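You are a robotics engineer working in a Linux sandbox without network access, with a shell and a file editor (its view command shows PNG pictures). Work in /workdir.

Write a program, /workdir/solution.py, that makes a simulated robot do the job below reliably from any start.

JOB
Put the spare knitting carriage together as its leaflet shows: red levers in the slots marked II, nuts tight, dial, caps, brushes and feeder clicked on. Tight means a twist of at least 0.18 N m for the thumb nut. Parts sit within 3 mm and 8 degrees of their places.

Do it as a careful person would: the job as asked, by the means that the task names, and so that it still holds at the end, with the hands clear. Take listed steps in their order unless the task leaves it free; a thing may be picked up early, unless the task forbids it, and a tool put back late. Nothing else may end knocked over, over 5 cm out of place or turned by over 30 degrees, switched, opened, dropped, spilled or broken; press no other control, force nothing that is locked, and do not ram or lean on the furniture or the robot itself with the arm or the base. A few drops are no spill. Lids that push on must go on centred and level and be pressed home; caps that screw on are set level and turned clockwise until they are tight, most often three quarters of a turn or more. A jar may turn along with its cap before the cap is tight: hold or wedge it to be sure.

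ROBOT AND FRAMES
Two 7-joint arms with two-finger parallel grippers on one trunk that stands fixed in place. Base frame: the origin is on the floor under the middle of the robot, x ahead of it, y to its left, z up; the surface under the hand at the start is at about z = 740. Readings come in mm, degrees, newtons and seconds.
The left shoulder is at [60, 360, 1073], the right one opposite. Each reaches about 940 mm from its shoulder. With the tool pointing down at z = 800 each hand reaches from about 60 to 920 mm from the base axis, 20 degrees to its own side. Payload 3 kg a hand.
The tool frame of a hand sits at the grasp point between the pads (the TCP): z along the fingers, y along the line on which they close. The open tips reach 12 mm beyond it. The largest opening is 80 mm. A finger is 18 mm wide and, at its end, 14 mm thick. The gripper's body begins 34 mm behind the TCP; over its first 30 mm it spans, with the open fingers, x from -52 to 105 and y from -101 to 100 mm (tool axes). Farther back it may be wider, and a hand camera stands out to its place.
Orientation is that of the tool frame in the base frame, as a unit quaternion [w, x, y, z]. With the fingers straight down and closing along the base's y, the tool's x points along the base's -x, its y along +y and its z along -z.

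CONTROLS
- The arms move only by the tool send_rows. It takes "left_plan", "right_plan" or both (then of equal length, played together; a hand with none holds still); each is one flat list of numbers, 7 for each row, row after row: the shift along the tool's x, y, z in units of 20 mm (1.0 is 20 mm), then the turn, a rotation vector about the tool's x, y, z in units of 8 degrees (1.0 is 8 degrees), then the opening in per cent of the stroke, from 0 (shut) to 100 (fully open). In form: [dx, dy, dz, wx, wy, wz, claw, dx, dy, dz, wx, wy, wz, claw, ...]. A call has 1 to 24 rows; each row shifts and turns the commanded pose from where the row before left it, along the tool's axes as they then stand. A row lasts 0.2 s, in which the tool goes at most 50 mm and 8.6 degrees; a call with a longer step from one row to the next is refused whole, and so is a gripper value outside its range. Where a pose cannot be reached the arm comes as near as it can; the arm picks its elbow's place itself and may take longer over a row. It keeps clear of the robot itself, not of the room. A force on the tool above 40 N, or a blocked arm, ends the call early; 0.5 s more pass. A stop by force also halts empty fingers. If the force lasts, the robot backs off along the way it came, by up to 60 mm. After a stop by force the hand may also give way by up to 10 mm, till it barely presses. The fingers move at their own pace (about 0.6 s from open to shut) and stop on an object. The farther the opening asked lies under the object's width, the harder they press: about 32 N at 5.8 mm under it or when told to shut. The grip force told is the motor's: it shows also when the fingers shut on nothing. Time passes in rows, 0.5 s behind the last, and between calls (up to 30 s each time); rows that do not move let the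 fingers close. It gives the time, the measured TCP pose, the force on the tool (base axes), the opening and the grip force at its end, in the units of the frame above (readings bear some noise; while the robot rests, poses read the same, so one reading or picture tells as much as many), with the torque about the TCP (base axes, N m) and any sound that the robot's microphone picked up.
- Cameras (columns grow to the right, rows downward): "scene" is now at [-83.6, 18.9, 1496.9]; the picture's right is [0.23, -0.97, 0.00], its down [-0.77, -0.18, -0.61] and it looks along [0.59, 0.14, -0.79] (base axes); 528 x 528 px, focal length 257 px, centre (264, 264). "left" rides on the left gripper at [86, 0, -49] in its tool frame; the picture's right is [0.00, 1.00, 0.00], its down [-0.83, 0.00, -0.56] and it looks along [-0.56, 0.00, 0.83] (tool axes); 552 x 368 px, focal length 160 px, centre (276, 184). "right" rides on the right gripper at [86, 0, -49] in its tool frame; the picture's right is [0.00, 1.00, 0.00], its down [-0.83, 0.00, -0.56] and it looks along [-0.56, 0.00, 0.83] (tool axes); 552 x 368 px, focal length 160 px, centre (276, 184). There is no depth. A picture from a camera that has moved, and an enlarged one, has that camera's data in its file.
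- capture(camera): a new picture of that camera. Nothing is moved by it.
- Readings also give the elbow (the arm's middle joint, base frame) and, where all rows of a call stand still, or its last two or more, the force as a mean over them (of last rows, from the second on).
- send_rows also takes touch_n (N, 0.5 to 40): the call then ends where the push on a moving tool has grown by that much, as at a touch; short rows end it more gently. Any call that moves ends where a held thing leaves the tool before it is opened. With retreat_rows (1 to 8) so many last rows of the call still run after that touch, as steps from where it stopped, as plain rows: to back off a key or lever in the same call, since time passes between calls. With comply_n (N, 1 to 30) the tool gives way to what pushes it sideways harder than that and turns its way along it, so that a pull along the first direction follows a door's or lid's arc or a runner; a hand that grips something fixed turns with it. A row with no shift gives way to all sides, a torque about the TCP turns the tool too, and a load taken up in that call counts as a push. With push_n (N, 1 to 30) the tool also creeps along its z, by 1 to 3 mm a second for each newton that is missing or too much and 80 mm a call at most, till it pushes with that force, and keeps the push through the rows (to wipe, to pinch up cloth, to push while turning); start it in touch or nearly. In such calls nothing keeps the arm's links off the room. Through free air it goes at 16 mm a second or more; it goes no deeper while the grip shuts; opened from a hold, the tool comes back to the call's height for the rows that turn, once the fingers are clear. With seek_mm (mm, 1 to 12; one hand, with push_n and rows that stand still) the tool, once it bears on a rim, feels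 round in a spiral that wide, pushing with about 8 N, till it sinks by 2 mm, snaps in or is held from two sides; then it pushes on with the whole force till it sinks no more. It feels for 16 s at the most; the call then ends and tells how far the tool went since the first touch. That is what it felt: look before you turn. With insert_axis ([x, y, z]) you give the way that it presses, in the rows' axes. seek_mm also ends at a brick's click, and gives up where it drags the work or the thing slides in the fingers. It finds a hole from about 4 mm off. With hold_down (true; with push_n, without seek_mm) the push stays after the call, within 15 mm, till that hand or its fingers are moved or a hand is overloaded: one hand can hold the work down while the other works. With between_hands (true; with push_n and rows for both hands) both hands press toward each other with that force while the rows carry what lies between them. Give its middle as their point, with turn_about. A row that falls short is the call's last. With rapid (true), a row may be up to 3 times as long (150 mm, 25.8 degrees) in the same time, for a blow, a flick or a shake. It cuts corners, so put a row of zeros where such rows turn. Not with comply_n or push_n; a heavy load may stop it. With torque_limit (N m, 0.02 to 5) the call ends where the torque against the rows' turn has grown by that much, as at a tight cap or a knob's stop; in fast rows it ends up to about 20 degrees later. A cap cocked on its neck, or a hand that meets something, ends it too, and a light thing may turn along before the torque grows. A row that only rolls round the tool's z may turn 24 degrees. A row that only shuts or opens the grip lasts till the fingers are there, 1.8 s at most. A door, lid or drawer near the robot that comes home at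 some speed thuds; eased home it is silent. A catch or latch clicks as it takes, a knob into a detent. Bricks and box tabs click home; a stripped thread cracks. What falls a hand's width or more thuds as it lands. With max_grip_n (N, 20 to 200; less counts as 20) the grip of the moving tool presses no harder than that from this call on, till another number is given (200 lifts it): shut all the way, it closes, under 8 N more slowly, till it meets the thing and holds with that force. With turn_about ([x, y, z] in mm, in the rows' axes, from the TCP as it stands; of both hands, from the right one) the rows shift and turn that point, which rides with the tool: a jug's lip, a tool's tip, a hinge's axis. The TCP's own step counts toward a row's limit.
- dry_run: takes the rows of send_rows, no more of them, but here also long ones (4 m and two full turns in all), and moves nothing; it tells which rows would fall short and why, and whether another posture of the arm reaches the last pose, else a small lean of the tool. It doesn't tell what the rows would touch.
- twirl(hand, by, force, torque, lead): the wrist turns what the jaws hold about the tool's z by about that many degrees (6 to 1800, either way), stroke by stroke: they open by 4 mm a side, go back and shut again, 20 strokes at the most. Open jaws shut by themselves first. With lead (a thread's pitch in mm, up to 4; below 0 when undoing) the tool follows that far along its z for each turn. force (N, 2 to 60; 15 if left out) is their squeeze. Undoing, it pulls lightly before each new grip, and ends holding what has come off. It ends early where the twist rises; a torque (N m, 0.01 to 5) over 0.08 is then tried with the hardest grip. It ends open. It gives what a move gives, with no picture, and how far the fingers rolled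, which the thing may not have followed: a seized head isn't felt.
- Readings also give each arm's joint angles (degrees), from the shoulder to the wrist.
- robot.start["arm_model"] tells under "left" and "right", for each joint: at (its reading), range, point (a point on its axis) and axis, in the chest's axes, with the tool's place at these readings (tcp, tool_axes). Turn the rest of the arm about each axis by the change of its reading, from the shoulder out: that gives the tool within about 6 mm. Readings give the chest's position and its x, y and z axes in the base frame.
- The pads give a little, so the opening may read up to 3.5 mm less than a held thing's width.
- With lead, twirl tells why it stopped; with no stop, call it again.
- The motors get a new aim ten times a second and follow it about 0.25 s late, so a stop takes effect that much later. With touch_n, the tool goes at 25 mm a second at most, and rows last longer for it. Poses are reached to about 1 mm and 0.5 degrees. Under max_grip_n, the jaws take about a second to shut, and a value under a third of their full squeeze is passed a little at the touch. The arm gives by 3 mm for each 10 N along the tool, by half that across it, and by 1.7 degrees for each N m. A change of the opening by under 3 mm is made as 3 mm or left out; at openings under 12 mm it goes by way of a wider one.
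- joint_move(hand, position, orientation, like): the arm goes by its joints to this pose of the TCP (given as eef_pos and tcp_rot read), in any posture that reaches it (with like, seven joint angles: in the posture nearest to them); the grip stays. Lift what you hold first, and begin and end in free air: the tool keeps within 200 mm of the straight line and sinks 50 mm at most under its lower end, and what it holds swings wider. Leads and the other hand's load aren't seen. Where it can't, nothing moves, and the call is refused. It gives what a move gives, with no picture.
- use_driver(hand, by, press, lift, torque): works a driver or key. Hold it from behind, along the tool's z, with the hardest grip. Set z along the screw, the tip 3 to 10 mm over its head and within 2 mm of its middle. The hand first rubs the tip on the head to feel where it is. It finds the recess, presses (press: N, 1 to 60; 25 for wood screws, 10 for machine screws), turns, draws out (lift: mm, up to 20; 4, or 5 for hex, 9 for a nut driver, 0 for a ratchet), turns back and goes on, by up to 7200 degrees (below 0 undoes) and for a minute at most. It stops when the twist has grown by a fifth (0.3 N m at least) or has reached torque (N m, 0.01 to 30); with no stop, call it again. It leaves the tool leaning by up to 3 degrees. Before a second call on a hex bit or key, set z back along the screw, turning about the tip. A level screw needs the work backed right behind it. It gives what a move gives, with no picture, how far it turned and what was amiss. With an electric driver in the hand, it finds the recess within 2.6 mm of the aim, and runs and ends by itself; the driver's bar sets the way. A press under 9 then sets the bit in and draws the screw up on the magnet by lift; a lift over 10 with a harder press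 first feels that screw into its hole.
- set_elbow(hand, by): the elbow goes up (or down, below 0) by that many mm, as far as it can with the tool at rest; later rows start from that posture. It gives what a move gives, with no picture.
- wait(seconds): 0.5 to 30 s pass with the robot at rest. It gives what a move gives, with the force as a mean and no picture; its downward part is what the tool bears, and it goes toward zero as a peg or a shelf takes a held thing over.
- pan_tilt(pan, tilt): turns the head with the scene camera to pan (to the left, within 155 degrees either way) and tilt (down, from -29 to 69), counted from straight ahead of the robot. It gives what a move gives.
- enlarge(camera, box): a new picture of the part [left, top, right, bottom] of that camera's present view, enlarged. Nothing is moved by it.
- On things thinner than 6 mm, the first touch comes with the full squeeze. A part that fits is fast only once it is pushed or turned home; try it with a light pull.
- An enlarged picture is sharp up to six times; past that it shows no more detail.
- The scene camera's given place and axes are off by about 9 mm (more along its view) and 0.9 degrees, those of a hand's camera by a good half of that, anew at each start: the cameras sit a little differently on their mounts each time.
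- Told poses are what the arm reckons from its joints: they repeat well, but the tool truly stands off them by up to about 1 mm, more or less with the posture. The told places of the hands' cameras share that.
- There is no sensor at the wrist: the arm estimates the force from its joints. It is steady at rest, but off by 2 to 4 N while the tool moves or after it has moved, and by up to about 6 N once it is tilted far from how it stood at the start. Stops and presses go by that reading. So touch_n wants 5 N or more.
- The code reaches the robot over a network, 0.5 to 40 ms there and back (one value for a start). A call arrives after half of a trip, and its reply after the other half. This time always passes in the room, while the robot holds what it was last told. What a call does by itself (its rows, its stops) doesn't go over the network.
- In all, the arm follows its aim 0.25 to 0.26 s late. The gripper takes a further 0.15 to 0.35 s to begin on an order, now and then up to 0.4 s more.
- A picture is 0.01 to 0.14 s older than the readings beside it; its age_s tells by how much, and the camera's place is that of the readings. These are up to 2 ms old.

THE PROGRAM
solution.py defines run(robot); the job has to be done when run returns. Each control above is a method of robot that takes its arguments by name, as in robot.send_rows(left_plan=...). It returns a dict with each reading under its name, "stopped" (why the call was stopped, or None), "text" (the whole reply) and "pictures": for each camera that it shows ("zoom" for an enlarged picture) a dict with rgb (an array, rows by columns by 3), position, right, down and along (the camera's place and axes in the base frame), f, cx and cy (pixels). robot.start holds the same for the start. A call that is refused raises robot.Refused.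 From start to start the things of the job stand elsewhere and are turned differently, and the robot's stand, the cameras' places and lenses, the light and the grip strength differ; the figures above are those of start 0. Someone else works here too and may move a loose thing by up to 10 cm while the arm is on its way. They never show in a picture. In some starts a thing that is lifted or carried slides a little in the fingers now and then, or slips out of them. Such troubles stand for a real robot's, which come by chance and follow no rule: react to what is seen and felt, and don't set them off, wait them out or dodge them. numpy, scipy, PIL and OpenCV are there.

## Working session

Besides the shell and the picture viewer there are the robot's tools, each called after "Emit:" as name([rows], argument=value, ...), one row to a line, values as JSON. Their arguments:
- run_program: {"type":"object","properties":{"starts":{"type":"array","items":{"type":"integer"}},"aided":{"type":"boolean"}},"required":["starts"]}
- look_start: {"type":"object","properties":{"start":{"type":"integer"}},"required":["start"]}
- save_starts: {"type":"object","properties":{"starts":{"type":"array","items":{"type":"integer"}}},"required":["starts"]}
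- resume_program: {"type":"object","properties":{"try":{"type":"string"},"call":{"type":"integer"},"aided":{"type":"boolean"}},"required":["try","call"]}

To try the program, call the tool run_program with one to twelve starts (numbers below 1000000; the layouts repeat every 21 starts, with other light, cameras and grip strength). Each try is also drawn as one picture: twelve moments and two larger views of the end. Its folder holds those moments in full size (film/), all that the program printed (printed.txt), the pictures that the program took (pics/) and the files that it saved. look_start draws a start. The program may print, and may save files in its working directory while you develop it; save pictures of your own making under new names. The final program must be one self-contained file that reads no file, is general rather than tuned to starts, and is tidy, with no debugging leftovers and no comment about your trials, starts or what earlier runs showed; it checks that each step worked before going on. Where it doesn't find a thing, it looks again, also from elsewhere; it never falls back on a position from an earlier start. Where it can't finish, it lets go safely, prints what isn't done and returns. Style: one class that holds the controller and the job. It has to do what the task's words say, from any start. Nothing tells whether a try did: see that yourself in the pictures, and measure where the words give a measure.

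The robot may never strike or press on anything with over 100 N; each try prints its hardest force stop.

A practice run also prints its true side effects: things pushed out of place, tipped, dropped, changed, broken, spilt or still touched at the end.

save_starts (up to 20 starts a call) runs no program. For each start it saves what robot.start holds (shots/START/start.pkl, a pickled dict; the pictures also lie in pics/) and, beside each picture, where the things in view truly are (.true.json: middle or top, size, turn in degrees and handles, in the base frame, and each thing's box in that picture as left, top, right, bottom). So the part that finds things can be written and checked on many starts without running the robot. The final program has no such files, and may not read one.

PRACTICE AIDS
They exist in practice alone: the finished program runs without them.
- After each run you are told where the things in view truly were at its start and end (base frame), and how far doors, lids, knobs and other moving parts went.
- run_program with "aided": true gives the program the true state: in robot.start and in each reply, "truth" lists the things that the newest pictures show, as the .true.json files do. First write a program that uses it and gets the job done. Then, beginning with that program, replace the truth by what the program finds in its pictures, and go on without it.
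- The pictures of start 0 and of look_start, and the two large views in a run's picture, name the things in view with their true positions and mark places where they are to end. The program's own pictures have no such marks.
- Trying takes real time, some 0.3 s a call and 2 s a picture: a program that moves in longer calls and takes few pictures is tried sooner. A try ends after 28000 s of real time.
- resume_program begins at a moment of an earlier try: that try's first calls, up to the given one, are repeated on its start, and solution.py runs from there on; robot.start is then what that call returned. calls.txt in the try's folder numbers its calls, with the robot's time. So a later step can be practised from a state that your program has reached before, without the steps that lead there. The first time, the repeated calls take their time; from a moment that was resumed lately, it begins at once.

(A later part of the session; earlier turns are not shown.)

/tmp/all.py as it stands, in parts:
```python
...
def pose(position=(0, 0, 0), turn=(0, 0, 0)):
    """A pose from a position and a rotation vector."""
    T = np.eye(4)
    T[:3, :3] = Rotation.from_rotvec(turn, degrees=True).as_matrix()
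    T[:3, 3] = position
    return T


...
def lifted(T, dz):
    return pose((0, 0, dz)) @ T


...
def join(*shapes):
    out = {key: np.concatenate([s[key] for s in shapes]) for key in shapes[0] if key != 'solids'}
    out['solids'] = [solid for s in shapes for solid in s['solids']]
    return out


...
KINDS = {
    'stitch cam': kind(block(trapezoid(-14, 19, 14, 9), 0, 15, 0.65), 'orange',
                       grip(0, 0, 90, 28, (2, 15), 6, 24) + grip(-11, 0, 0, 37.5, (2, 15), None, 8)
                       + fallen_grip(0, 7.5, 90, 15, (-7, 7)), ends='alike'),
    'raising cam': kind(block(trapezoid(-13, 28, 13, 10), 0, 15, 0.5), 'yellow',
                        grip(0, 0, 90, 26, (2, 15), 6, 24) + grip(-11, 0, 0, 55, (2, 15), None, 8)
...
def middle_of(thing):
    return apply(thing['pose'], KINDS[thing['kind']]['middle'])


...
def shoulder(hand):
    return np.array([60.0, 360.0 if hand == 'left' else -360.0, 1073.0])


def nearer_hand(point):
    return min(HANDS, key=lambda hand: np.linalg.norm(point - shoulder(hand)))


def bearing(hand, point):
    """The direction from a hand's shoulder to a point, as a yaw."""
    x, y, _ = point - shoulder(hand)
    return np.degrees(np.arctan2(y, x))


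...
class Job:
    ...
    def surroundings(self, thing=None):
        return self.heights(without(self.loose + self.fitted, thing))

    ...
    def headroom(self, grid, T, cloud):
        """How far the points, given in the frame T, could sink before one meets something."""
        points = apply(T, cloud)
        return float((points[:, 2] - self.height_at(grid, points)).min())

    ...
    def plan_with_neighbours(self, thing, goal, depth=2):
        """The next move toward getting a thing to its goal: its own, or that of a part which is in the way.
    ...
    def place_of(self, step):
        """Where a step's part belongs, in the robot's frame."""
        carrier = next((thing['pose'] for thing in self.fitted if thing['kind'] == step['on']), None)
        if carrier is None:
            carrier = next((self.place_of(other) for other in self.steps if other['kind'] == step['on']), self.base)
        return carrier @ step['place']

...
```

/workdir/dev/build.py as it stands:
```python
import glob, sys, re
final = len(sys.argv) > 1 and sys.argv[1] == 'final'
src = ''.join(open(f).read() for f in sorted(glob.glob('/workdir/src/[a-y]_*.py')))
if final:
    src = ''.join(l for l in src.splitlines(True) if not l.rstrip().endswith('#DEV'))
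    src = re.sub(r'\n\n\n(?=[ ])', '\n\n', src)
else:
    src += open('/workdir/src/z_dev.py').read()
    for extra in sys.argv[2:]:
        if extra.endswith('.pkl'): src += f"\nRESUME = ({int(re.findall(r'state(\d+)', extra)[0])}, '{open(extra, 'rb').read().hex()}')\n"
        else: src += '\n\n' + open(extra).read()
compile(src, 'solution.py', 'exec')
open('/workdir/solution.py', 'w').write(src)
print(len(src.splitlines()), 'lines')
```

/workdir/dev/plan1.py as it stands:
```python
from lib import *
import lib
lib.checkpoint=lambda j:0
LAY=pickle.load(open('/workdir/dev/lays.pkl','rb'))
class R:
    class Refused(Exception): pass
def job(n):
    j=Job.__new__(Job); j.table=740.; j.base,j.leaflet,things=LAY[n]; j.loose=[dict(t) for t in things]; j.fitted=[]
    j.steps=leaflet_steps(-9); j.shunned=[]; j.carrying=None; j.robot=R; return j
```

```bash
cd /workdir && sed -n 301,600p src/d_job.py
```

```text
    # ------------------------------------------------------------ the first look round

    def overview(self, hand):
        """The table below and ahead of a hand that is held high, as one picture from above."""
        x, y = self.tcp(hand)[:2, 3]
        views = [self.photograph(hand, ring(rect(*xs, *ys), self.table))
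                 for xs in ((x - 130, x + 210), (x + 160, 1000)) for ys in ((y - 360, y + 30), (y - 30, y + 360))]
        if self.wood[hand] is None:
            self.wood[hand] = views[0]['wood'] = wood_of([view['rgb'] for view in views])
        return seen_from_above(views, ((round(x) - 150, 1060), (round(y) - 420, round(y) + 420)), self.table)

    def find_base(self):
        """Places the carriage base roughly, and gives the overviews in which it was found."""
        level = self.table + BASE_HEIGHT
        places = np.concatenate([grid_within(330, 4) + (650, 150, level + z) for z in (-14, 0, 14)])
        for viewpoints in OVERVIEWS:
            for hand, viewpoint in zip(HANDS, viewpoints):
                self.move(hand, [hand_pose(viewpoint, 0, -7)], 48)
            views = [self.overview(hand) for hand in HANDS]
            found = [(score, T, view) for view in views for score, T in search_shape(
                view, self.camera(view), BASE, None, places, 4, [flat(0, 0, 0, yaw) for yaw in range(-12, 13, 3)])]
            note('base scores', [f[0] for f in found])  #DEV
            score, T, view = max(found, key=lambda f: f[0], default=(0, None, None))
            if score > 0.55:
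                T = self.refine([view], BASE, T, (4, 4, 5, 0.05, 0.05, 2), (4, 2.5, 1.5))[0]
                self.base = flat(*T[:2, 3], level, yaw_of(T))
                return views
        raise Trouble('the carriage base was not found')

    def find_leaflet(self, views):
        """Places the leaflet, which stands behind the base."""
        shifts, found = grid_within(100, 3), []
        for yaw in range(-10, 11):
            T = self.base @ flat(170, 0, -BASE_HEIGHT, yaw)
            scores = sum(score_shifts(view, self.camera(view), LEAFLET_FOOT, T, shifts, 8, colour_mask(view, 'pale'))
                         for view in views)
            found.append((scores.max(), pose(shifts[scores.argmax()]) @ T))
        T = max(found, key=lambda f: f[0])[1]
        self.leaflet = self.refine(views, LEAFLET_FOOT, T, (4, 4, 0.1, 0.02, 0.02, 1), (5, 3, 2))[0]

    def views_of_base(self, hand):
        """Yields pictures of the base from several sides, each with the base's pose in the camera's frame."""
        self.use(hand)
        grids, corners = self.surroundings(), apply(self.base, ring(rect(-94, 84, -126, 126), 0))
        facing, side = bearing(hand, self.base[:3, 3]), np.sign(WRIST_MIDDLE[hand])
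        places = np.concatenate([grid_within(36, 2) + (0, 0, z) for z in range(-28, 29, 7)]) + self.base[:3, 3]
        for yaw, pitch in ((-60, 10), (0, -15), (0, 15), (70, 0), (130, 15), (30, 0), (-30, -10), (100, 25)):
            attitude = hand_pose((0, 0, 0), facing + side * yaw, pitch)
            eye = attitude @ self.told_mount[hand]
            T = pose(self.base[:3, 3] - 210 * unit(eye[:3, 2] + (0, 0, -0.7)) - eye[:3, 3]) @ attitude
            T[:2, 3] -= max(0, 25 - spare_reach(hand, T)) * 1.1 * unit((T[:3, 3] - shoulder(hand))[:2])
            if self.fits(hand, T, 80, grids, 15) == np.inf or T[2, 3] < self.table + 110:
                continue
            with contextlib.suppress(Unreachable):
                self.travel(hand, T)
                view = self.photograph(hand, corners, 10)
                for _, T in search_shape(view, self.camera(view), BASE, None, places, 2,
                                         [flat(0, 0, 0, yaw_of(self.base) + turn) for turn in (-1.5, 0, 1.5)]):
                    T, share = self.refine([view], BASE, T, (4, 4, 6, 1, 1, 1.5), (3, 3, 2, 1.2, 0.8), 500)
                    note('base view', hand, share, (T - self.base)[:3, 3])  #DEV
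                    if share > 0.6:
                        yield view, inv(self.camera(view)) @ T

    def calibrate(self, hand):
        """Learns how a hand's camera sits on its mount, from views of the base; the left hand also places the base."""
        sightings = list(itertools.islice(self.views_of_base(hand), 5))
        if len(sightings) < 2:
            raise Trouble(f'the {hand} camera did not get a good view of the base')
        views, poses = zip(*sightings)
        level = flat(*self.base[:2, 3], self.table + BASE_HEIGHT, yaw_of(self.base))

        def poses_of(x):
            return [inv(view['told'] @ pose(x[:3], x[3:6])) @ nudged(level, x[6:]) for view in views]

        placed = (15, 15, 0.5, 0.05, 0.05, 2) if hand == 'left' else (0.8, 0.8, 0.5, 0.05, 0.05, 0.2)
        x, _ = fit_edges(views, BASE, poses_of, (6, 6, 9, 1, 1, 1, *placed), (1, 1, 0.8, 0.6), 500, poses)
        self.mount[hand] = pose(x[:3], x[3:6])
        if hand == 'left':
            self.base = nudged(level, x[6:])
            self.table = self.base[2, 3] - BASE_HEIGHT
        return views

    def slot_marked_two(self, views):
        """Which slot is marked II: the one with more red at its outer end."""
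        def red(slot):
            x, y = np.meshgrid(slot + np.arange(-6, 6.1, 0.4), np.r_[-122:-114, 115:123])
            points, total = apply(self.base, np.stack([x, y, 0 * x], -1)), 0
            for view in views:
                log = np.log(pixels_at(view['rgb'], project(view, apply(inv(self.camera(view)), points))) + 8)
                tint = log[..., 0] - log[..., 1]
                total += (tint - tint.min(1, keepdims=True)).mean()
            note('red', slot, total / len(views))  #DEV
            return total

        return max(SLOTS, key=red)

    def ground(self, thing=None):
        """A height map of what is broad enough for a thing to lie on."""
        cores = cv2.erode(self.heights(without(self.fitted, thing), BOARD_AND_WALL)[0], np.ones((23, 23)))
        return cv2.dilate(cores, np.ones((15, 15)))

    def places_in_view(self, view, places, ground, highest):
        """Those of the places, set on the ground, where the camera could see a part of this kit.

        Highest is how far over the table they may be.
        """
        places = np.column_stack([places[:, :2], self.height_at(ground, places)])
        bulk = moved(LEAFLET, self.leaflet)['solids'] + moved(BOARD, self.base)['solids']
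        return places[~hidden(places + (0, 0, 15), self.camera(view)[:3, 3], bulk, 1)
                      & (places[:, 1] < self.base[1, 3] + OTHER_KIT) & (places[:, 2] < self.table + highest)]

    def candidates(self, view, name, most, fallen=False):
        """Where an overview seems to show such a part, as (score, thing) and best first."""
        part, found = KINDS[name], []
        step = 3 if part['size'] < 100 else 5
        places = self.places_in_view(view, grid_within(560, step) + (620, view['told'][1, 3], 0), self.ground(),
                                     65 if fallen else 1)
        for _, T in search_shape(view, self.camera(view), part['shape'], part['colour'], places, step,
                                 attitudes(name, fallen), most):
            lean = 3.0 if name == 'sinker plate' else 0.1
            T = self.refine([view], part['shape'], T, (4, 4, 0.5 + lean, lean, lean, 8), (step + 1, 2, 1.2), 120)[0]
            sunk = max(0, self.table - apply(T, part['cloud'])[:, 2].min())
            found.append((self.score([view], name, T)[0], dict(kind=name, pose=lifted(T, sunk))))
        return sorted(found, key=lambda f: -f[0])

    def take_stock(self, views):
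        """Lists the loose parts that the overviews show."""
        wanted = collections.Counter(step['kind'] for step in self.steps)
        found = [f for view in views for name in wanted for f in self.candidates(view, name, wanted[name] + 1)]
        for score, thing in sorted(found, key=lambda f: -f[0]):
            if wanted[thing['kind']] and score > 0.35 and not any(overlap(thing, other) for other in self.loose):
                wanted[thing['kind']] -= 1
                self.loose.append(thing)
        for name in wanted.elements():
            with contextlib.suppress(Trouble):
                self.find(name)

    def survey(self):
        views = self.find_base()
        self.find_leaflet(views)
        self.steps = leaflet_steps(self.slot_marked_two(self.calibrate('left')))
        self.calibrate('right')
        self.find_leaflet(views)
        self.take_stock(views)

    # ------------------------------------------------------------ looking for a part that is astray

    def look_over(self, point, turn):
        """Takes the nearer hand to where its camera has a point on the table in view, and gives that hand."""
        hand, grids = nearer_hand(point), self.surroundings()
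        T = hand_pose((*point[:2], self.table + 180), bearing(hand, point) + turn) @ pose((5, 0, 0))
        for _ in range(40):
            if spare_reach(hand, T) > 15 and self.fits(hand, T, 80, grids, 15) < 8:
                break
            T[:2, 3] += (10 if spare_reach(hand, T) > 400 else -10) * unit((T[:3, 3] - shoulder(hand))[:2])
        self.use(hand)
        self.claw[hand] = 80
        self.travel(hand, T)
        return hand

    def propped_poses(self, view, name, places, ground):
        """The likeliest poses of a long part that lies with one end on something high, as (score, pose)."""
        part, leans, found = KINDS[name], np.arange(-30, 31, 6), []
        for level in attitudes(name, True):
            poses = [pose(turn=lean * np.cross(level[:3, 1], (0, 0, 1))) @ level for lean in leans]
            clouds = (places[:, None] * (1, 1, 0) + apply(T, part['cloud'][::12]) for T in poses)
            heights = np.array([(self.height_at(ground, cloud) - cloud[..., 2]).max(1) for cloud in clouds])
            lowest = (heights + [apply(T, part['centre'])[2:] for T in poses]).argmin(0)
            for k in np.unique(lowest[leans[lowest] != 0]):
                spots = np.column_stack([places[:, :2], heights[k]])[lowest == k]
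                found += search_shape(view, self.camera(view), part['shape'], part['colour'], spots, 4, [poses[k]])
        return sorted(found, key=lambda f: -f[0])

    def leads(self, hand, thing):
        """A few places round the one known last where a wide picture may show the thing."""
        name, part, centre = thing['kind'], KINDS[thing['kind']], middle_of(thing)
        view = self.photograph(hand, ring(circle(135 + part['size'] / 2, *centre[:2], 12), self.table))
        ground = self.ground(thing)
        places = self.places_in_view(view, grid_within(135, 4) + centre, ground, 65)
        found = search_shape(view, self.camera(view), part['shape'], part['colour'], places, 4,
                             attitudes(name, True), 10)
        if part['size'] > 100 and all(score < 0.6 for score, _ in found):
            found = self.propped_poses(view, name, places, ground)[:2] + found
        leads = [dict(kind=name, pose=T, views=[], ground=ground) for _, T in found]
        return [lead for lead in leads if not self.accounted_for(lead, thing)][:6 if part['colour'] == 'pale' else 4]

    def accounted_for(self, lead, thing):
        """Whether a lead in the search for a thing only shows another part, whose place is known."""
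        return any(np.linalg.norm((middle_of(lead) - middle_of(other)) * (1, 1, 0.8)) < 9
                   for other in without(self.loose + self.fitted, thing) if KINDS[other['kind']]['size'] < 100
                   and not other.get('astray')
                   and (other['kind'] == thing['kind'] or 'step' in other or lead.get('score', 1) < 0.75))

    def shows_bore(self, views, T):
        """Above zero if the pictures show a bore in the underside of a part at T, below zero if they show none."""
        def brightness(view, radius):
            points = apply(inv(self.camera(view)) @ T, ring(circle(radius), 0))
            return np.median(np.log(pixels_at(view['rgb'], project(view, points[None])).mean(2) + 8))

        return sum(max(0, unit(T[:3, 3] - self.camera(view)[:3, 3]) @ T[:3, 2])
                   * (brightness(view, 6.2) - brightness(view, 2) - 0.2) for view in views)

    def work_out(self, lead, thorough):
        """Finds how the part lies at a lead's place, from the close pictures of it, and notes how well that fits."""
        name, views, part = lead['kind'], lead['views'], KINDS[lead['kind']]
        line = np.arange(-2, 3)
        poses = [pose(middle_of(lead) - apply(T, part['middle'])) @ T for T in attitudes(name, True, thorough)]
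        starts, lead['score'] = [], 0
        for _, T in self.best_of(views, name, poses, lattice(*[4 * line] * 2, 5 * line * (len(views) > 1)), 5):
            level = abs(T[2, 2]) > 0.999 and all(abs(tilt_of(T) - tilt_of(other)) > 1 for other in starts)
            if level or len(starts) < 1 + 4 * thorough and all(angle_between(T, other) > 30 for other in starts):
                starts.append(T)
        for T in starts + [lead['pose']]:
            for angle, step in ((16, 3), (16, 3), (8, 2), (8, 2), (4, 1)):
                poses = [T] + [rocked(name, T, turn * axis) for axis in T[:3, :3].T for turn in (angle, -angle)]
                T = self.best_of(views, name, poses, lattice(*[step * line] * 3), step)[0][1]
            T, share = self.refine(views, part['shape'], T, (3, 3, 3, 8, 8, 8), (2.5, 1.5, 1, 0.7))
            sunk = np.clip(-2 - self.headroom(lead['ground'], T, part['cloud']), 0, 5)
            faint = part['colour'] == 'pale' and self.over_base(lead)       # pale on pale
            score = (share + self.score(views, name, T)[0]) / 2 + 0.06 * (tilt_of(T) < 45) + 0.05 * (faint - sunk)
            if thorough:  #DEV
                note('  start', score, 'share', share, 'tilt', tilt_of(T), apply(T, part['middle']))  #DEV
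            if score > lead['score']:
                lead['score'], lead['pose'] = score, T

    def locate(self, thing, turns, enough=0.66):
        """Looks from several sides for a thing near where it was, however it lies. True if it was found."""
        def merit(lead):
            return lead['score'] + 0.2 * (lead['score'] > 0.8 and distance(lead['pose'], thing['pose']) < 4)

        leads = []
        for turn in turns:
            with contextlib.suppress(Unreachable):
                hand = self.look_over(middle_of(leads[0] if leads else thing), turn)
                leads = leads or self.leads(hand, thing)
                for lead in leads:
                    lead['views'].append(self.photograph(hand, cloud_of(lead), 18))
                    self.work_out(lead, False)
                leads = sorted((lead for lead in leads if not self.accounted_for(lead, thing)), key=merit, reverse=True)
                note('leads', thing['kind'], [(lead['score'], tilt_of(lead['pose']), *middle_of(lead)) for lead in leads])  #DEV
                leads = [lead for lead in leads[:2] if lead['score'] > max(leads[0]['score'] - 0.15, 0.45)]
        for lead in leads:
            if lead['score'] < 0.8 or tilt_of(lead['pose']) > 6:
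                self.work_out(lead, True)
        best = max((lead for lead in leads if not self.accounted_for(lead, thing)), key=merit, default=None)
        if not best or best['score'] < enough or len(best['views']) < 2:
            return False
        T, part = best['pose'], KINDS[thing['kind']]
        either_way = T, T @ turned_about(part['middle'], (180, 0, 0))
        if part['ends'] == 'alike':
            T = min(either_way, key=lambda T: tilt_of(T) + 0.3 * angle_between(T, thing['pose']))
        elif part['ends'] == 'bored':
            note('bore', [(tilt_of(T), self.shows_bore(best['views'], T)) for T in either_way])  #DEV
            T = max(either_way, key=lambda T: self.shows_bore(best['views'], T) + 0.1 * (inv(T) @ thing['pose'])[2, 2])
        thing['pose'] = T
        gap = cloud_of(thing)[:, 2].min() - self.table
        if gap < 2:
            thing['pose'] = flat(*T[:2, 3], self.table, yaw_of(T)) if tilt_of(T) < 4 else lifted(T, -gap)
        self.refine(best['views'], KINDS[thing['kind']]['shape'], thing['pose'], [0.01] * 6, (0.7,))  #DEV
        note('LOCATED', thing['kind'], best['score'], 'tilt', tilt_of(T), 'yaw', yaw_of(T), middle_of(thing))  #DEV
        self.loose = [other for other in self.loose
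                      if other is thing or np.linalg.norm(middle_of(other) - middle_of(thing)) > 6]
        return True

    def scan(self, thing):
        """Looks over the whole table for a thing, from one place after another. True if it was found."""
        known = [other for other in without(self.loose + self.fitted, thing)
                 if KINDS[other['kind']]['size'] < 100 or other['kind'] == thing['kind']]
        for hand, viewpoint in (pair for viewpoints in OVERVIEWS[::-1] for pair in zip(HANDS, viewpoints)):
            self.use(hand)
            self.travel(hand, hand_pose(viewpoint, 0, -7))
            new = [lead for score, lead in self.candidates(self.overview(hand), thing['kind'], 8, True)
                   if score > 0.4 and not any(overlap(lead, other) for other in known)]
            for lead in new[:2]:
                known.append(lead)
                last_seen, thing['pose'] = thing.get('pose'), lead['pose']
                if self.locate(thing, (0, 80, -80)):
                    return True
                thing['pose'] = last_seen
        return False

    def search(self, thing):
        """Finds a loose thing that is not where it was: close by, or anywhere, or close by on weaker signs."""
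        if not (self.locate(thing, (0, 80, -80)) or self.locate(thing, (-110, -35, 45)) or self.scan(thing)
                or self.locate(thing, (25, 120, -60), 0.59)):
            note('LOST', thing['kind'], middle_of(thing))  #DEV
            raise Missing(f"a {thing['kind']} was not found")
        thing.update({'astray': False, 'located': True, 'in the way': self.over_base(thing)})

    def find(self, name):
        """Finds a part that is not on the list, and lists it."""
        thing = dict(kind=name)
        if not self.scan(thing):
            raise Missing(f'a {name} was not found')
        self.loose.append(thing)
```

```bash
cd /workdir && cat dev/t_state.py && ls runs | tail -40 | tr '\n' ' ' && cat dev/x_drop.py && cat src/z_dev.py && ls dev
```

```text
"""python3 dev/t_state.py RUN:N ...: what the planner would do in a saved state."""
import sys, pickle, glob, time; sys.path.insert(0,'/workdir/dev')
from replay import *
G=load(); globals().update(G)
for a in sys.argv[1:]:
    r,n=a.split(':')
    j=Job.__new__(Job); vars(j).update(pickle.load(open(f'/workdir/runs/{r}/state{int(n):03d}.pkl','rb')))
    def show(plan, step=None):
        t=plan['thing']; print('  ', t['kind'], 'tilt', round(tilt_of(t['pose'])), apply(inv(j.base), middle_of(t)).round(), plan['hand'], 'cost', round(plan['cost']), end=' ')
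        if 'stroke' in plan: print('PUSH', plan['opening'], plan['start'][:3,3], plan['stroke'], 'up', t['pose'][:3,2])
        else: print('fetch' if plan['fetching'] else 'fit', np.round(plan['angles']), 'to', plan['goal'][:3,3].round(), 'yaw change', round(wrap(yaw_of(plan['goal']@plan['hold'])-yaw_of(plan['start']@plan['hold']))))
    j.carry_out=show
    words, method, subject = next(j.tasks()); print(a, words); t0=time.time()
    try: method(subject)
    except (Trouble, AttributeError) as e: print('  ', repr(e))
    print('   time', round(time.time()-t0,1))
029_start26 029_start27 029_start30 029_start39 029_start5 029_start7 030_start47 030_start49 030_start52 030_start53 030_start54 030_start55 030_start56 030_start60 031_start49 032_start49 032_start63 032_start64 032_start65 032_start66 032_start67 032_start69 032_start71 033_start49 034_start73 034_start74 034_start75 034_start77 034_start78 034_start79 034_start80 034_start82 035_start84 035_start85 035_start86 035_start87 035_start88 035_start89 035_start90 035_start92 _STATE['limit'] = 4500
_RNG = dict()


def inject(job, hand, path, load):
    """Practice only: lets the part go on its way, to try the recovery."""
    rng = _RNG.setdefault('rng', np.random.default_rng(int(abs(job.base[0, 3] * 1e4)) % 100000 + SEED))
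    if not load or load.get('injected') or len(path) < 8 or rng.random() > CHANCE.get(load["kind"], 0.45):
        return
    load['injected'] = True
    k = max(3, int(len(path) * rng.uniform(0.35, 1.0)) - 3)
    up, pitch = rng.uniform(0, 16), rng.uniform(-16, 16)
    big = KINDS[load['kind']]['size'] > 100
    bent = [lifted(T, up) @ pose(turn=(0, pitch * (0.3 if big else 1), 0)) for T in path[k:k + 5]]
    if not job.in_reach(hand, path[:k] + bent):
        return
    job.move(hand, path[:k:2] + [lifted(path[k], up), bent[0]], 25)
    note('INJECT', load['kind'], 'at', apply(inv(job.base), job.tcp(hand)[:3, 3]), 'pitch', pitch)
    job.claw[hand] = min(80, job.width(hand) + 10)
    job.send(hand, job.still(hand, 1) + job.rows(hand, bent[1:], 25))
    job.set_claw(hand, 0)
    raise Dropped('injected')


SEED, CHANCE = 7, {'cover': 0.3, 'ring': 0.3, 'sinker plate': 0.4}


# ================================================================ development only
import pickle, time, traceback
_STATE = dict(n=0, k=0, t=0.0, log=[], save=True)


def note(*items):
    def text(v):
        if isinstance(v, (float, np.floating)):
            return f'{v:.2f}'
        if isinstance(v, (np.ndarray, list, tuple)):
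            return '[' + ' '.join(text(u) for u in v) + ']'
        return str(v)
    line = ' '.join([f"{_STATE['n']:3d} {_STATE['t']:4.0f}s"] + [text(v) for v in items])
    if _STATE['save']:
        with open('notes.txt', 'a') as f:
            f.write(line + '\n')
    if not _STATE['save'] or str(items[0]).split()[0] in ('DROPPED', 'TROUBLE', 'ALL', 'EXCEPTION', 'REFUSED'):
        print(line[:60] + line[60:][-200:], flush=True)


def sounds(reply):
    return ' | '.join(l for l in reply['text'].split('\n') if not l.startswith(('t:', 'left_', 'right_', 'chest', 'head', 'stopped', 'left joints', 'right joints')))[:300]


def brief(reply):
    text = reply['stopped'] or ''
    return ('touch' if 'as much as was asked' in text else text[text.find(':') + 1:][:70]) + ' ' + sounds(reply)


class Recorder:
    def __init__(self, robot):
        self._robot, self.start, self.Refused = robot, robot.start, robot.Refused
        self._file = open('log.pkl', 'wb') if _STATE['save'] else None
        self._dump(('start', {}, robot.start))

    def _dump(self, item):
        if self._file:
            name, args, reply = item
            if isinstance(reply, dict):
                reply = dict(reply, pictures={c: dict(p, rgb=cv2.imencode('.png', np.asarray(p['rgb'], np.uint8))[1]) for c, p in reply.get('pictures', {}).items()})
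            pickle.dump((name, args, reply), self._file)
            self._file.flush()

    def __getattr__(self, name):
        def call(**args):
            _STATE['n'] += 1
            try:
                reply = getattr(self._robot, name)(**args)
            except self.Refused as e:
                self._dump((name, args, str(e)))
                note('REFUSED', name, e)
                raise
            _STATE['t'] = reply.get('t', _STATE['t'])
            self._dump((name, args, reply))
            return reply
        return call


_fit_edges, _make_view = fit_edges, make_view


def make_view(*args, **kw):
    return dict(_make_view(*args, **kw), n=_STATE['n'])


def fit_edges(views, shape, poses_of, sigma, reaches, count=250, first=None):
    x, shares = _fit_edges(views, shape, poses_of, sigma, reaches, count, first)
    for view, T, share in zip(views, poses_of(x), shares):
        if 'overlay' not in view:
            view['overlay'] = np.clip(view['rgb'], 0, 255).astype(np.uint8)[..., ::-1].copy()
        im = view['overlay'] if view['rgb'].shape[0] > 400 else view['overlay'].copy()
        m = match_edges(view, shape, T, 0.6, count)
        for uv, found, s, scale in zip(m['uv'], m['found'], m['strength'], m['scale']):
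            good = s > 0.012 and np.linalg.norm(uv - found) / scale < 2.2 * np.hypot(0.12, 0.4 / scale)
            cv2.circle(im, tuple(((uv - 0.5) * 8).astype(int).tolist()), 7, (0, 255, 0) if good else (255, 0, 255), -1, cv2.LINE_AA, 3)
        cv2.imwrite(f"{_STATE.get('dir', '.')}/f{view['n']:03d}.jpg", im, [cv2.IMWRITE_JPEG_QUALITY, 88])
    return x, shares


def inject(job, hand, path, load):
    pass


def checkpoint(job):
    if time.time() - _STATE.setdefault('began', time.time()) > _STATE.get('limit', 3600):
        raise SystemExit('dev time limit')
    if _STATE['save'] and _STATE.get('saved') != _STATE['n']:
        _STATE['saved'] = _STATE['n']
        state = {k: v for k, v in vars(job).items() if k not in ('robot', 'survey', 'mark_the_rear')}
        state['now'] = {k: v for k, v in job.now.items() if k not in ('pictures', 'arm_model')}
        state['lens'] = {h: dict(v, rgb=np.zeros(v['rgb'].shape[:2] + (0,))) for h, v in job.lens.items()}
        pickle.dump(state, open(f"state{_STATE['n']:03d}.pkl", 'wb'))


RESUME = None


def run(robot):
    t0 = time.time()
    if RESUME:
        job = Job.__new__(Job)
        vars(job).update(pickle.loads(bytes.fromhex(RESUME[1])), robot=Recorder(robot))
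        _STATE['n'] = RESUME[0]
    else:
        job = Job(Recorder(robot))
    try:
        if RESUME:
            job.survey = job.mark_the_rear = lambda: None
        job.run()
    except (Exception, SystemExit):
        note('EXCEPTION', traceback.format_exc()[-700:])
    note('END real', time.time() - t0, 'cpu', time.process_time())
    return job
base.py
build.py
cal0.py
cal1.py
cal2.py
cal3.py
cal4.py
cal5.py
cal6.py
calls.py
col1.py
dump_hold.py
e1.py
e2.py
e3.py
e4.py
e5.py
e6.py
ed.py
far.py
fitdev.py
geo.py
lays.pkl
lays.py
lib.py
mont.py
mosaic.py
old_geom.py
path.py
plan1.py
plan2.py
plan3.py
replay.py
settle.py
settle2.py
src_v1
src_v10
src_v2
src_v3
src_v4
src_v5
src_v6
src_v7
src_v8
src_v9
stats.py
sv1.py
sv2.py
t_brush.py
t_brush2.py
t_cal.py
t_cal2.py
t_fail.py
t_handle.py
t_hold.py
t_lay.py
t_mem.py
t_pass.py
t_pin.py
t_pin2.py
t_state.py
t_why.py
t_wrist.py
x_drag.py
x_drop.py
x_nut.py
x_side.py
x_stop.py
x_wrist.py
```

```bash
cd /workdir && cat dev/plan2.py && cat dev/far.py | head -40 && cat dev/replay.py | head -30
```

```text
from plan1 import *
def sim(n):
    j=job(n); msg=[]; t0=time.time()
    def carry_out(plan,step=None):
        t=plan['thing']
        if plan['fetching'] or plan['cost']>12: msg.append(f"{len(j.fitted)}:{'F' if plan['fetching'] else 'D'} {t['kind']} {plan['hand'][0]}{plan['cost']:.0f}"+(str(tuple(map(int,plan['angles']))).replace(' ','') if any(plan['angles']) else ''))
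        t['pose']=plan['goal']; t['in the way']=False
        if not plan['fetching']:
            t.update(step=step,down=True,tight=True); j.loose=without(j.loose,t); j.fitted.append(t)
            if step['how']=='screw': t['pose']=lifted(t['pose'],-6)
    j.carry_out=carry_out; j.search=lambda t:t.update(astray=False)
    try: j.mark_the_rear(); j.assemble()
    except Trouble as e: msg.append('FAIL '+str(e))
    return f"{n} ({time.time()-t0:.0f}s) "+', '.join(msg)
lib.note=lambda *a:0
if __name__=='__main__':
    from multiprocessing import Pool
    for r in Pool(2).imap(sim,[int(a) for a in sys.argv[1:]] or range(20)): print(r,flush=True)
from col1 import *
for n in range(20):
    out=[]
    for t in truth(n):
        c=np.array(t['centre']); s=np.array([60,360 if c[1]>0 else -360]); d=c[:2]-s; r=np.linalg.norm(d); az=np.degrees(np.arctan2(d[1],d[0]))
        if r>785: out.append(f"{t['name'].split()[-2][:4]}{t['name'].split()[-1][:4]}({c[0]:.0f},{c[1]:.0f}) r{r:.0f} rel{(t['yaw']-az+90)%180-90:.0f}")
    print(n,'; '.join(out))
"""python3 dev/replay.py RUN [own]: plays a run's recorded replies to the present sources (or the run's own solution)."""
import sys, pickle, glob, os, numpy as np, cv2
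np.set_printoptions(precision=2, suppress=True, linewidth=170)
def records(run):
    out=[]
    with open(f'{run}/log.pkl','rb') as f:
        while True:
            try: out.append(pickle.load(f))
            except Exception: return out
def full(reply):
    return dict(reply,pictures={c:dict(p,rgb=cv2.imdecode(p['rgb'],1)) for c,p in reply.get('pictures',{}).items()})
class Fake:
    class Refused(Exception): pass
    def __init__(s,run,upto=10**9): s.r=records(run)[:upto+1]; s.k=0; s.start=full(s.r[0][2])
    def __getattr__(s,name):
        def call(**a):
            s.k+=1
            if s.k>=len(s.r): raise SystemExit('end of record')
            n,_,rep=s.r[s.k]
            if n!=name: raise SystemExit(f'diverged at {s.k}: {name} vs recorded {n}')
            if isinstance(rep,str): raise s.Refused(rep)
            return full(rep)
        return call
def load(run=None):
    G={}
    if run: exec(compile(open(f'{run}/solution.py').read(),f'{run}/solution.py','exec'),G)
    else:
        src=''.join(open(f).read() for f in sorted(glob.glob('/workdir/src/[a-z]_*.py'))); open('/tmp/allz.py','w').write(src); exec(compile(src,'/tmp/allz.py','exec'),G)
    os.makedirs('/tmp/rp',exist_ok=True); G['_STATE'].update(save=False,dir='/tmp/rp'); return G
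if __name__=='__main__':
```

```bash
cd /workdir && cat dev/plan1.py | head -40; cat > dev/plan4.py <<'EOF'
"""Offline: a part is moved outward by up to 100 mm; does the planner still get it?"""
from plan1 import *
lib.note=lambda *a:0
def sim(arg):
    n,seed=arg
    rng=np.random.default_rng(seed*100+n); j=job(n); t0=time.time(); msg=[]
    far=sorted(j.loose,key=lambda t:-np.linalg.norm((middle_of(t)-shoulder(nearer_hand(middle_of(t))))[:2]))
    t=far[seed%3]
    for _ in range(200):
        a=np.radians(bearing(nearer_hand(middle_of(t)),middle_of(t))+rng.uniform(-50,50)); d=rng.uniform(50,100)
        u=dict(t,pose=pose((d*np.cos(a),d*np.sin(a),0))@t['pose'])
        if j.headroom(j.surroundings(t)[1],lifted(u['pose'],1),KINDS[t['kind']]['cloud'])>0: break
    else: return f'{n} no room'
    t['pose']=u['pose']; r=np.linalg.norm((middle_of(t)-shoulder(nearer_hand(middle_of(t))))[:2])
    step=next(s for s in j.steps if s['kind']==t['kind'])
    for k in range(6):
        plan=j.plan_with_neighbours(t,j.place_of(step))
        if not plan: msg.append('FAIL'); break
        o=plan['thing']
        if 'stroke' in plan:
            msg.append(f"{'draw' if plan['opening'] else 'push'} {o['kind']} {plan['cost']:.0f} {plan['stroke'][:2].round()}"); o['pose']=pose(0.8*plan['stroke']*(1,1,0))@o['pose']
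        else:
            msg.append(f"{'F' if plan['fetching'] else 'D'} {o['kind']} {plan['cost']:.0f}"); o['pose']=plan['goal']
            if o is t: break
    return f"{n} {t['kind']} r{r:.0f} ({time.time()-t0:.0f}s) "+', '.join(msg)
if __name__=='__main__':
    from multiprocessing import Pool
    for r in Pool(2).imap(sim,[(n,s) for s in range(2) for n in range(20)]): print(r,flush=True)
EOF
cd dev && timeout 560 python3 -u plan4.py
```

```text
from lib import *
import lib
lib.checkpoint=lambda j:0
LAY=pickle.load(open('/workdir/dev/lays.pkl','rb'))
class R:
    class Refused(Exception): pass
def job(n):
    j=Job.__new__(Job); j.table=740.; j.base,j.leaflet,things=LAY[n]; j.loose=[dict(t) for t in things]; j.fitted=[]
    j.steps=leaflet_steps(-9); j.shunned=[]; j.carrying=None; j.robot=R; return j
0 brush r908 (5s) draw brush 82 [-54. -13.], F brush 31
1 slip lever r948 (3s) FAIL
2 handle r916 (6s) draw handle 95 [-55.  -7.], F handle 35
3 dial r910 (2s) draw dial 81 [-54.  -8.], F dial 30
4 dial r931 (2s) FAIL
5 nut r893 (2s) F nut 49
6 feeder r954 (2s) FAIL
7 stitch cam r926 (4s) draw stitch cam 85 [-53. -13.], draw stitch cam 82 [-27.  -7.], F stitch cam 38
8 handle r909 (3s) draw handle 97 [-55.  -7.], F handle 31
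9 handle r912 (1s) F handle 56
10 slip lever r923 (4s) draw slip lever 100 [-54.  -9.], F slip lever 56
11 brush r902 (5s) F dial 16, F dial 16, F brush 65
12 ring r924 (2s) FAIL
13 handle r922 (6s) draw handle 97 [-52. -18.], F handle 38
14 no room
15 dial r918 (7s) F slip lever 16, draw dial 84 [-54. -12.], F dial 54
16 hold lever r946 (2s) FAIL
17 cap r898 (1s) F cap 63
18 stitch cam r931 (2s) FAIL
19 no room
0 handle r852 (6s) draw handle 93 [-54. -11.], D handle 10
1 handle r870 (1s) F handle 29
2 hold lever r912 (5s) draw hold lever 82 [-54.  -9.], F hold lever 50
3 handle r848 (0s) D handle 22
4 handle r900 (2s) F handle 50
5 hold lever r906 (3s) draw hold lever 100 [-53. -16.], F hold lever 35
6 handle r867 (1s) F handle 31
7 slip lever r920 (3s) draw slip lever 87 [-54. -12.], F slip lever 34
8 brush r858 (2s) F brush 30
9 slip lever r947 (2s) FAIL
10 hold lever r901 (6s) F hold lever 42
11 brush r878 (3s) F brush 34
12 handle r849 (0s) D handle 22
13 hold lever r883 (2s) F hold lever 48
14 brush r853 (1s) F brush 27
15 feeder r905 (8s) draw feeder 86 [-53. -13.], F dial 41, F feeder 30
16 handle r905 (2s) F handle 46
17 cap r896 (4s) draw cap 85 [-51. -21.], F cap 26
18 no room
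19 nut r921 (3s) draw nut 127 [-53. -14.], F nut 34
```

```bash
cd /workdir && python3 dev/build.py dev && grep -c "INJECT" solution.py; df -h /workdir | tail -1
```

```text
2393 lines
0
/dev/vda        252G   13G   69G  16% /
```

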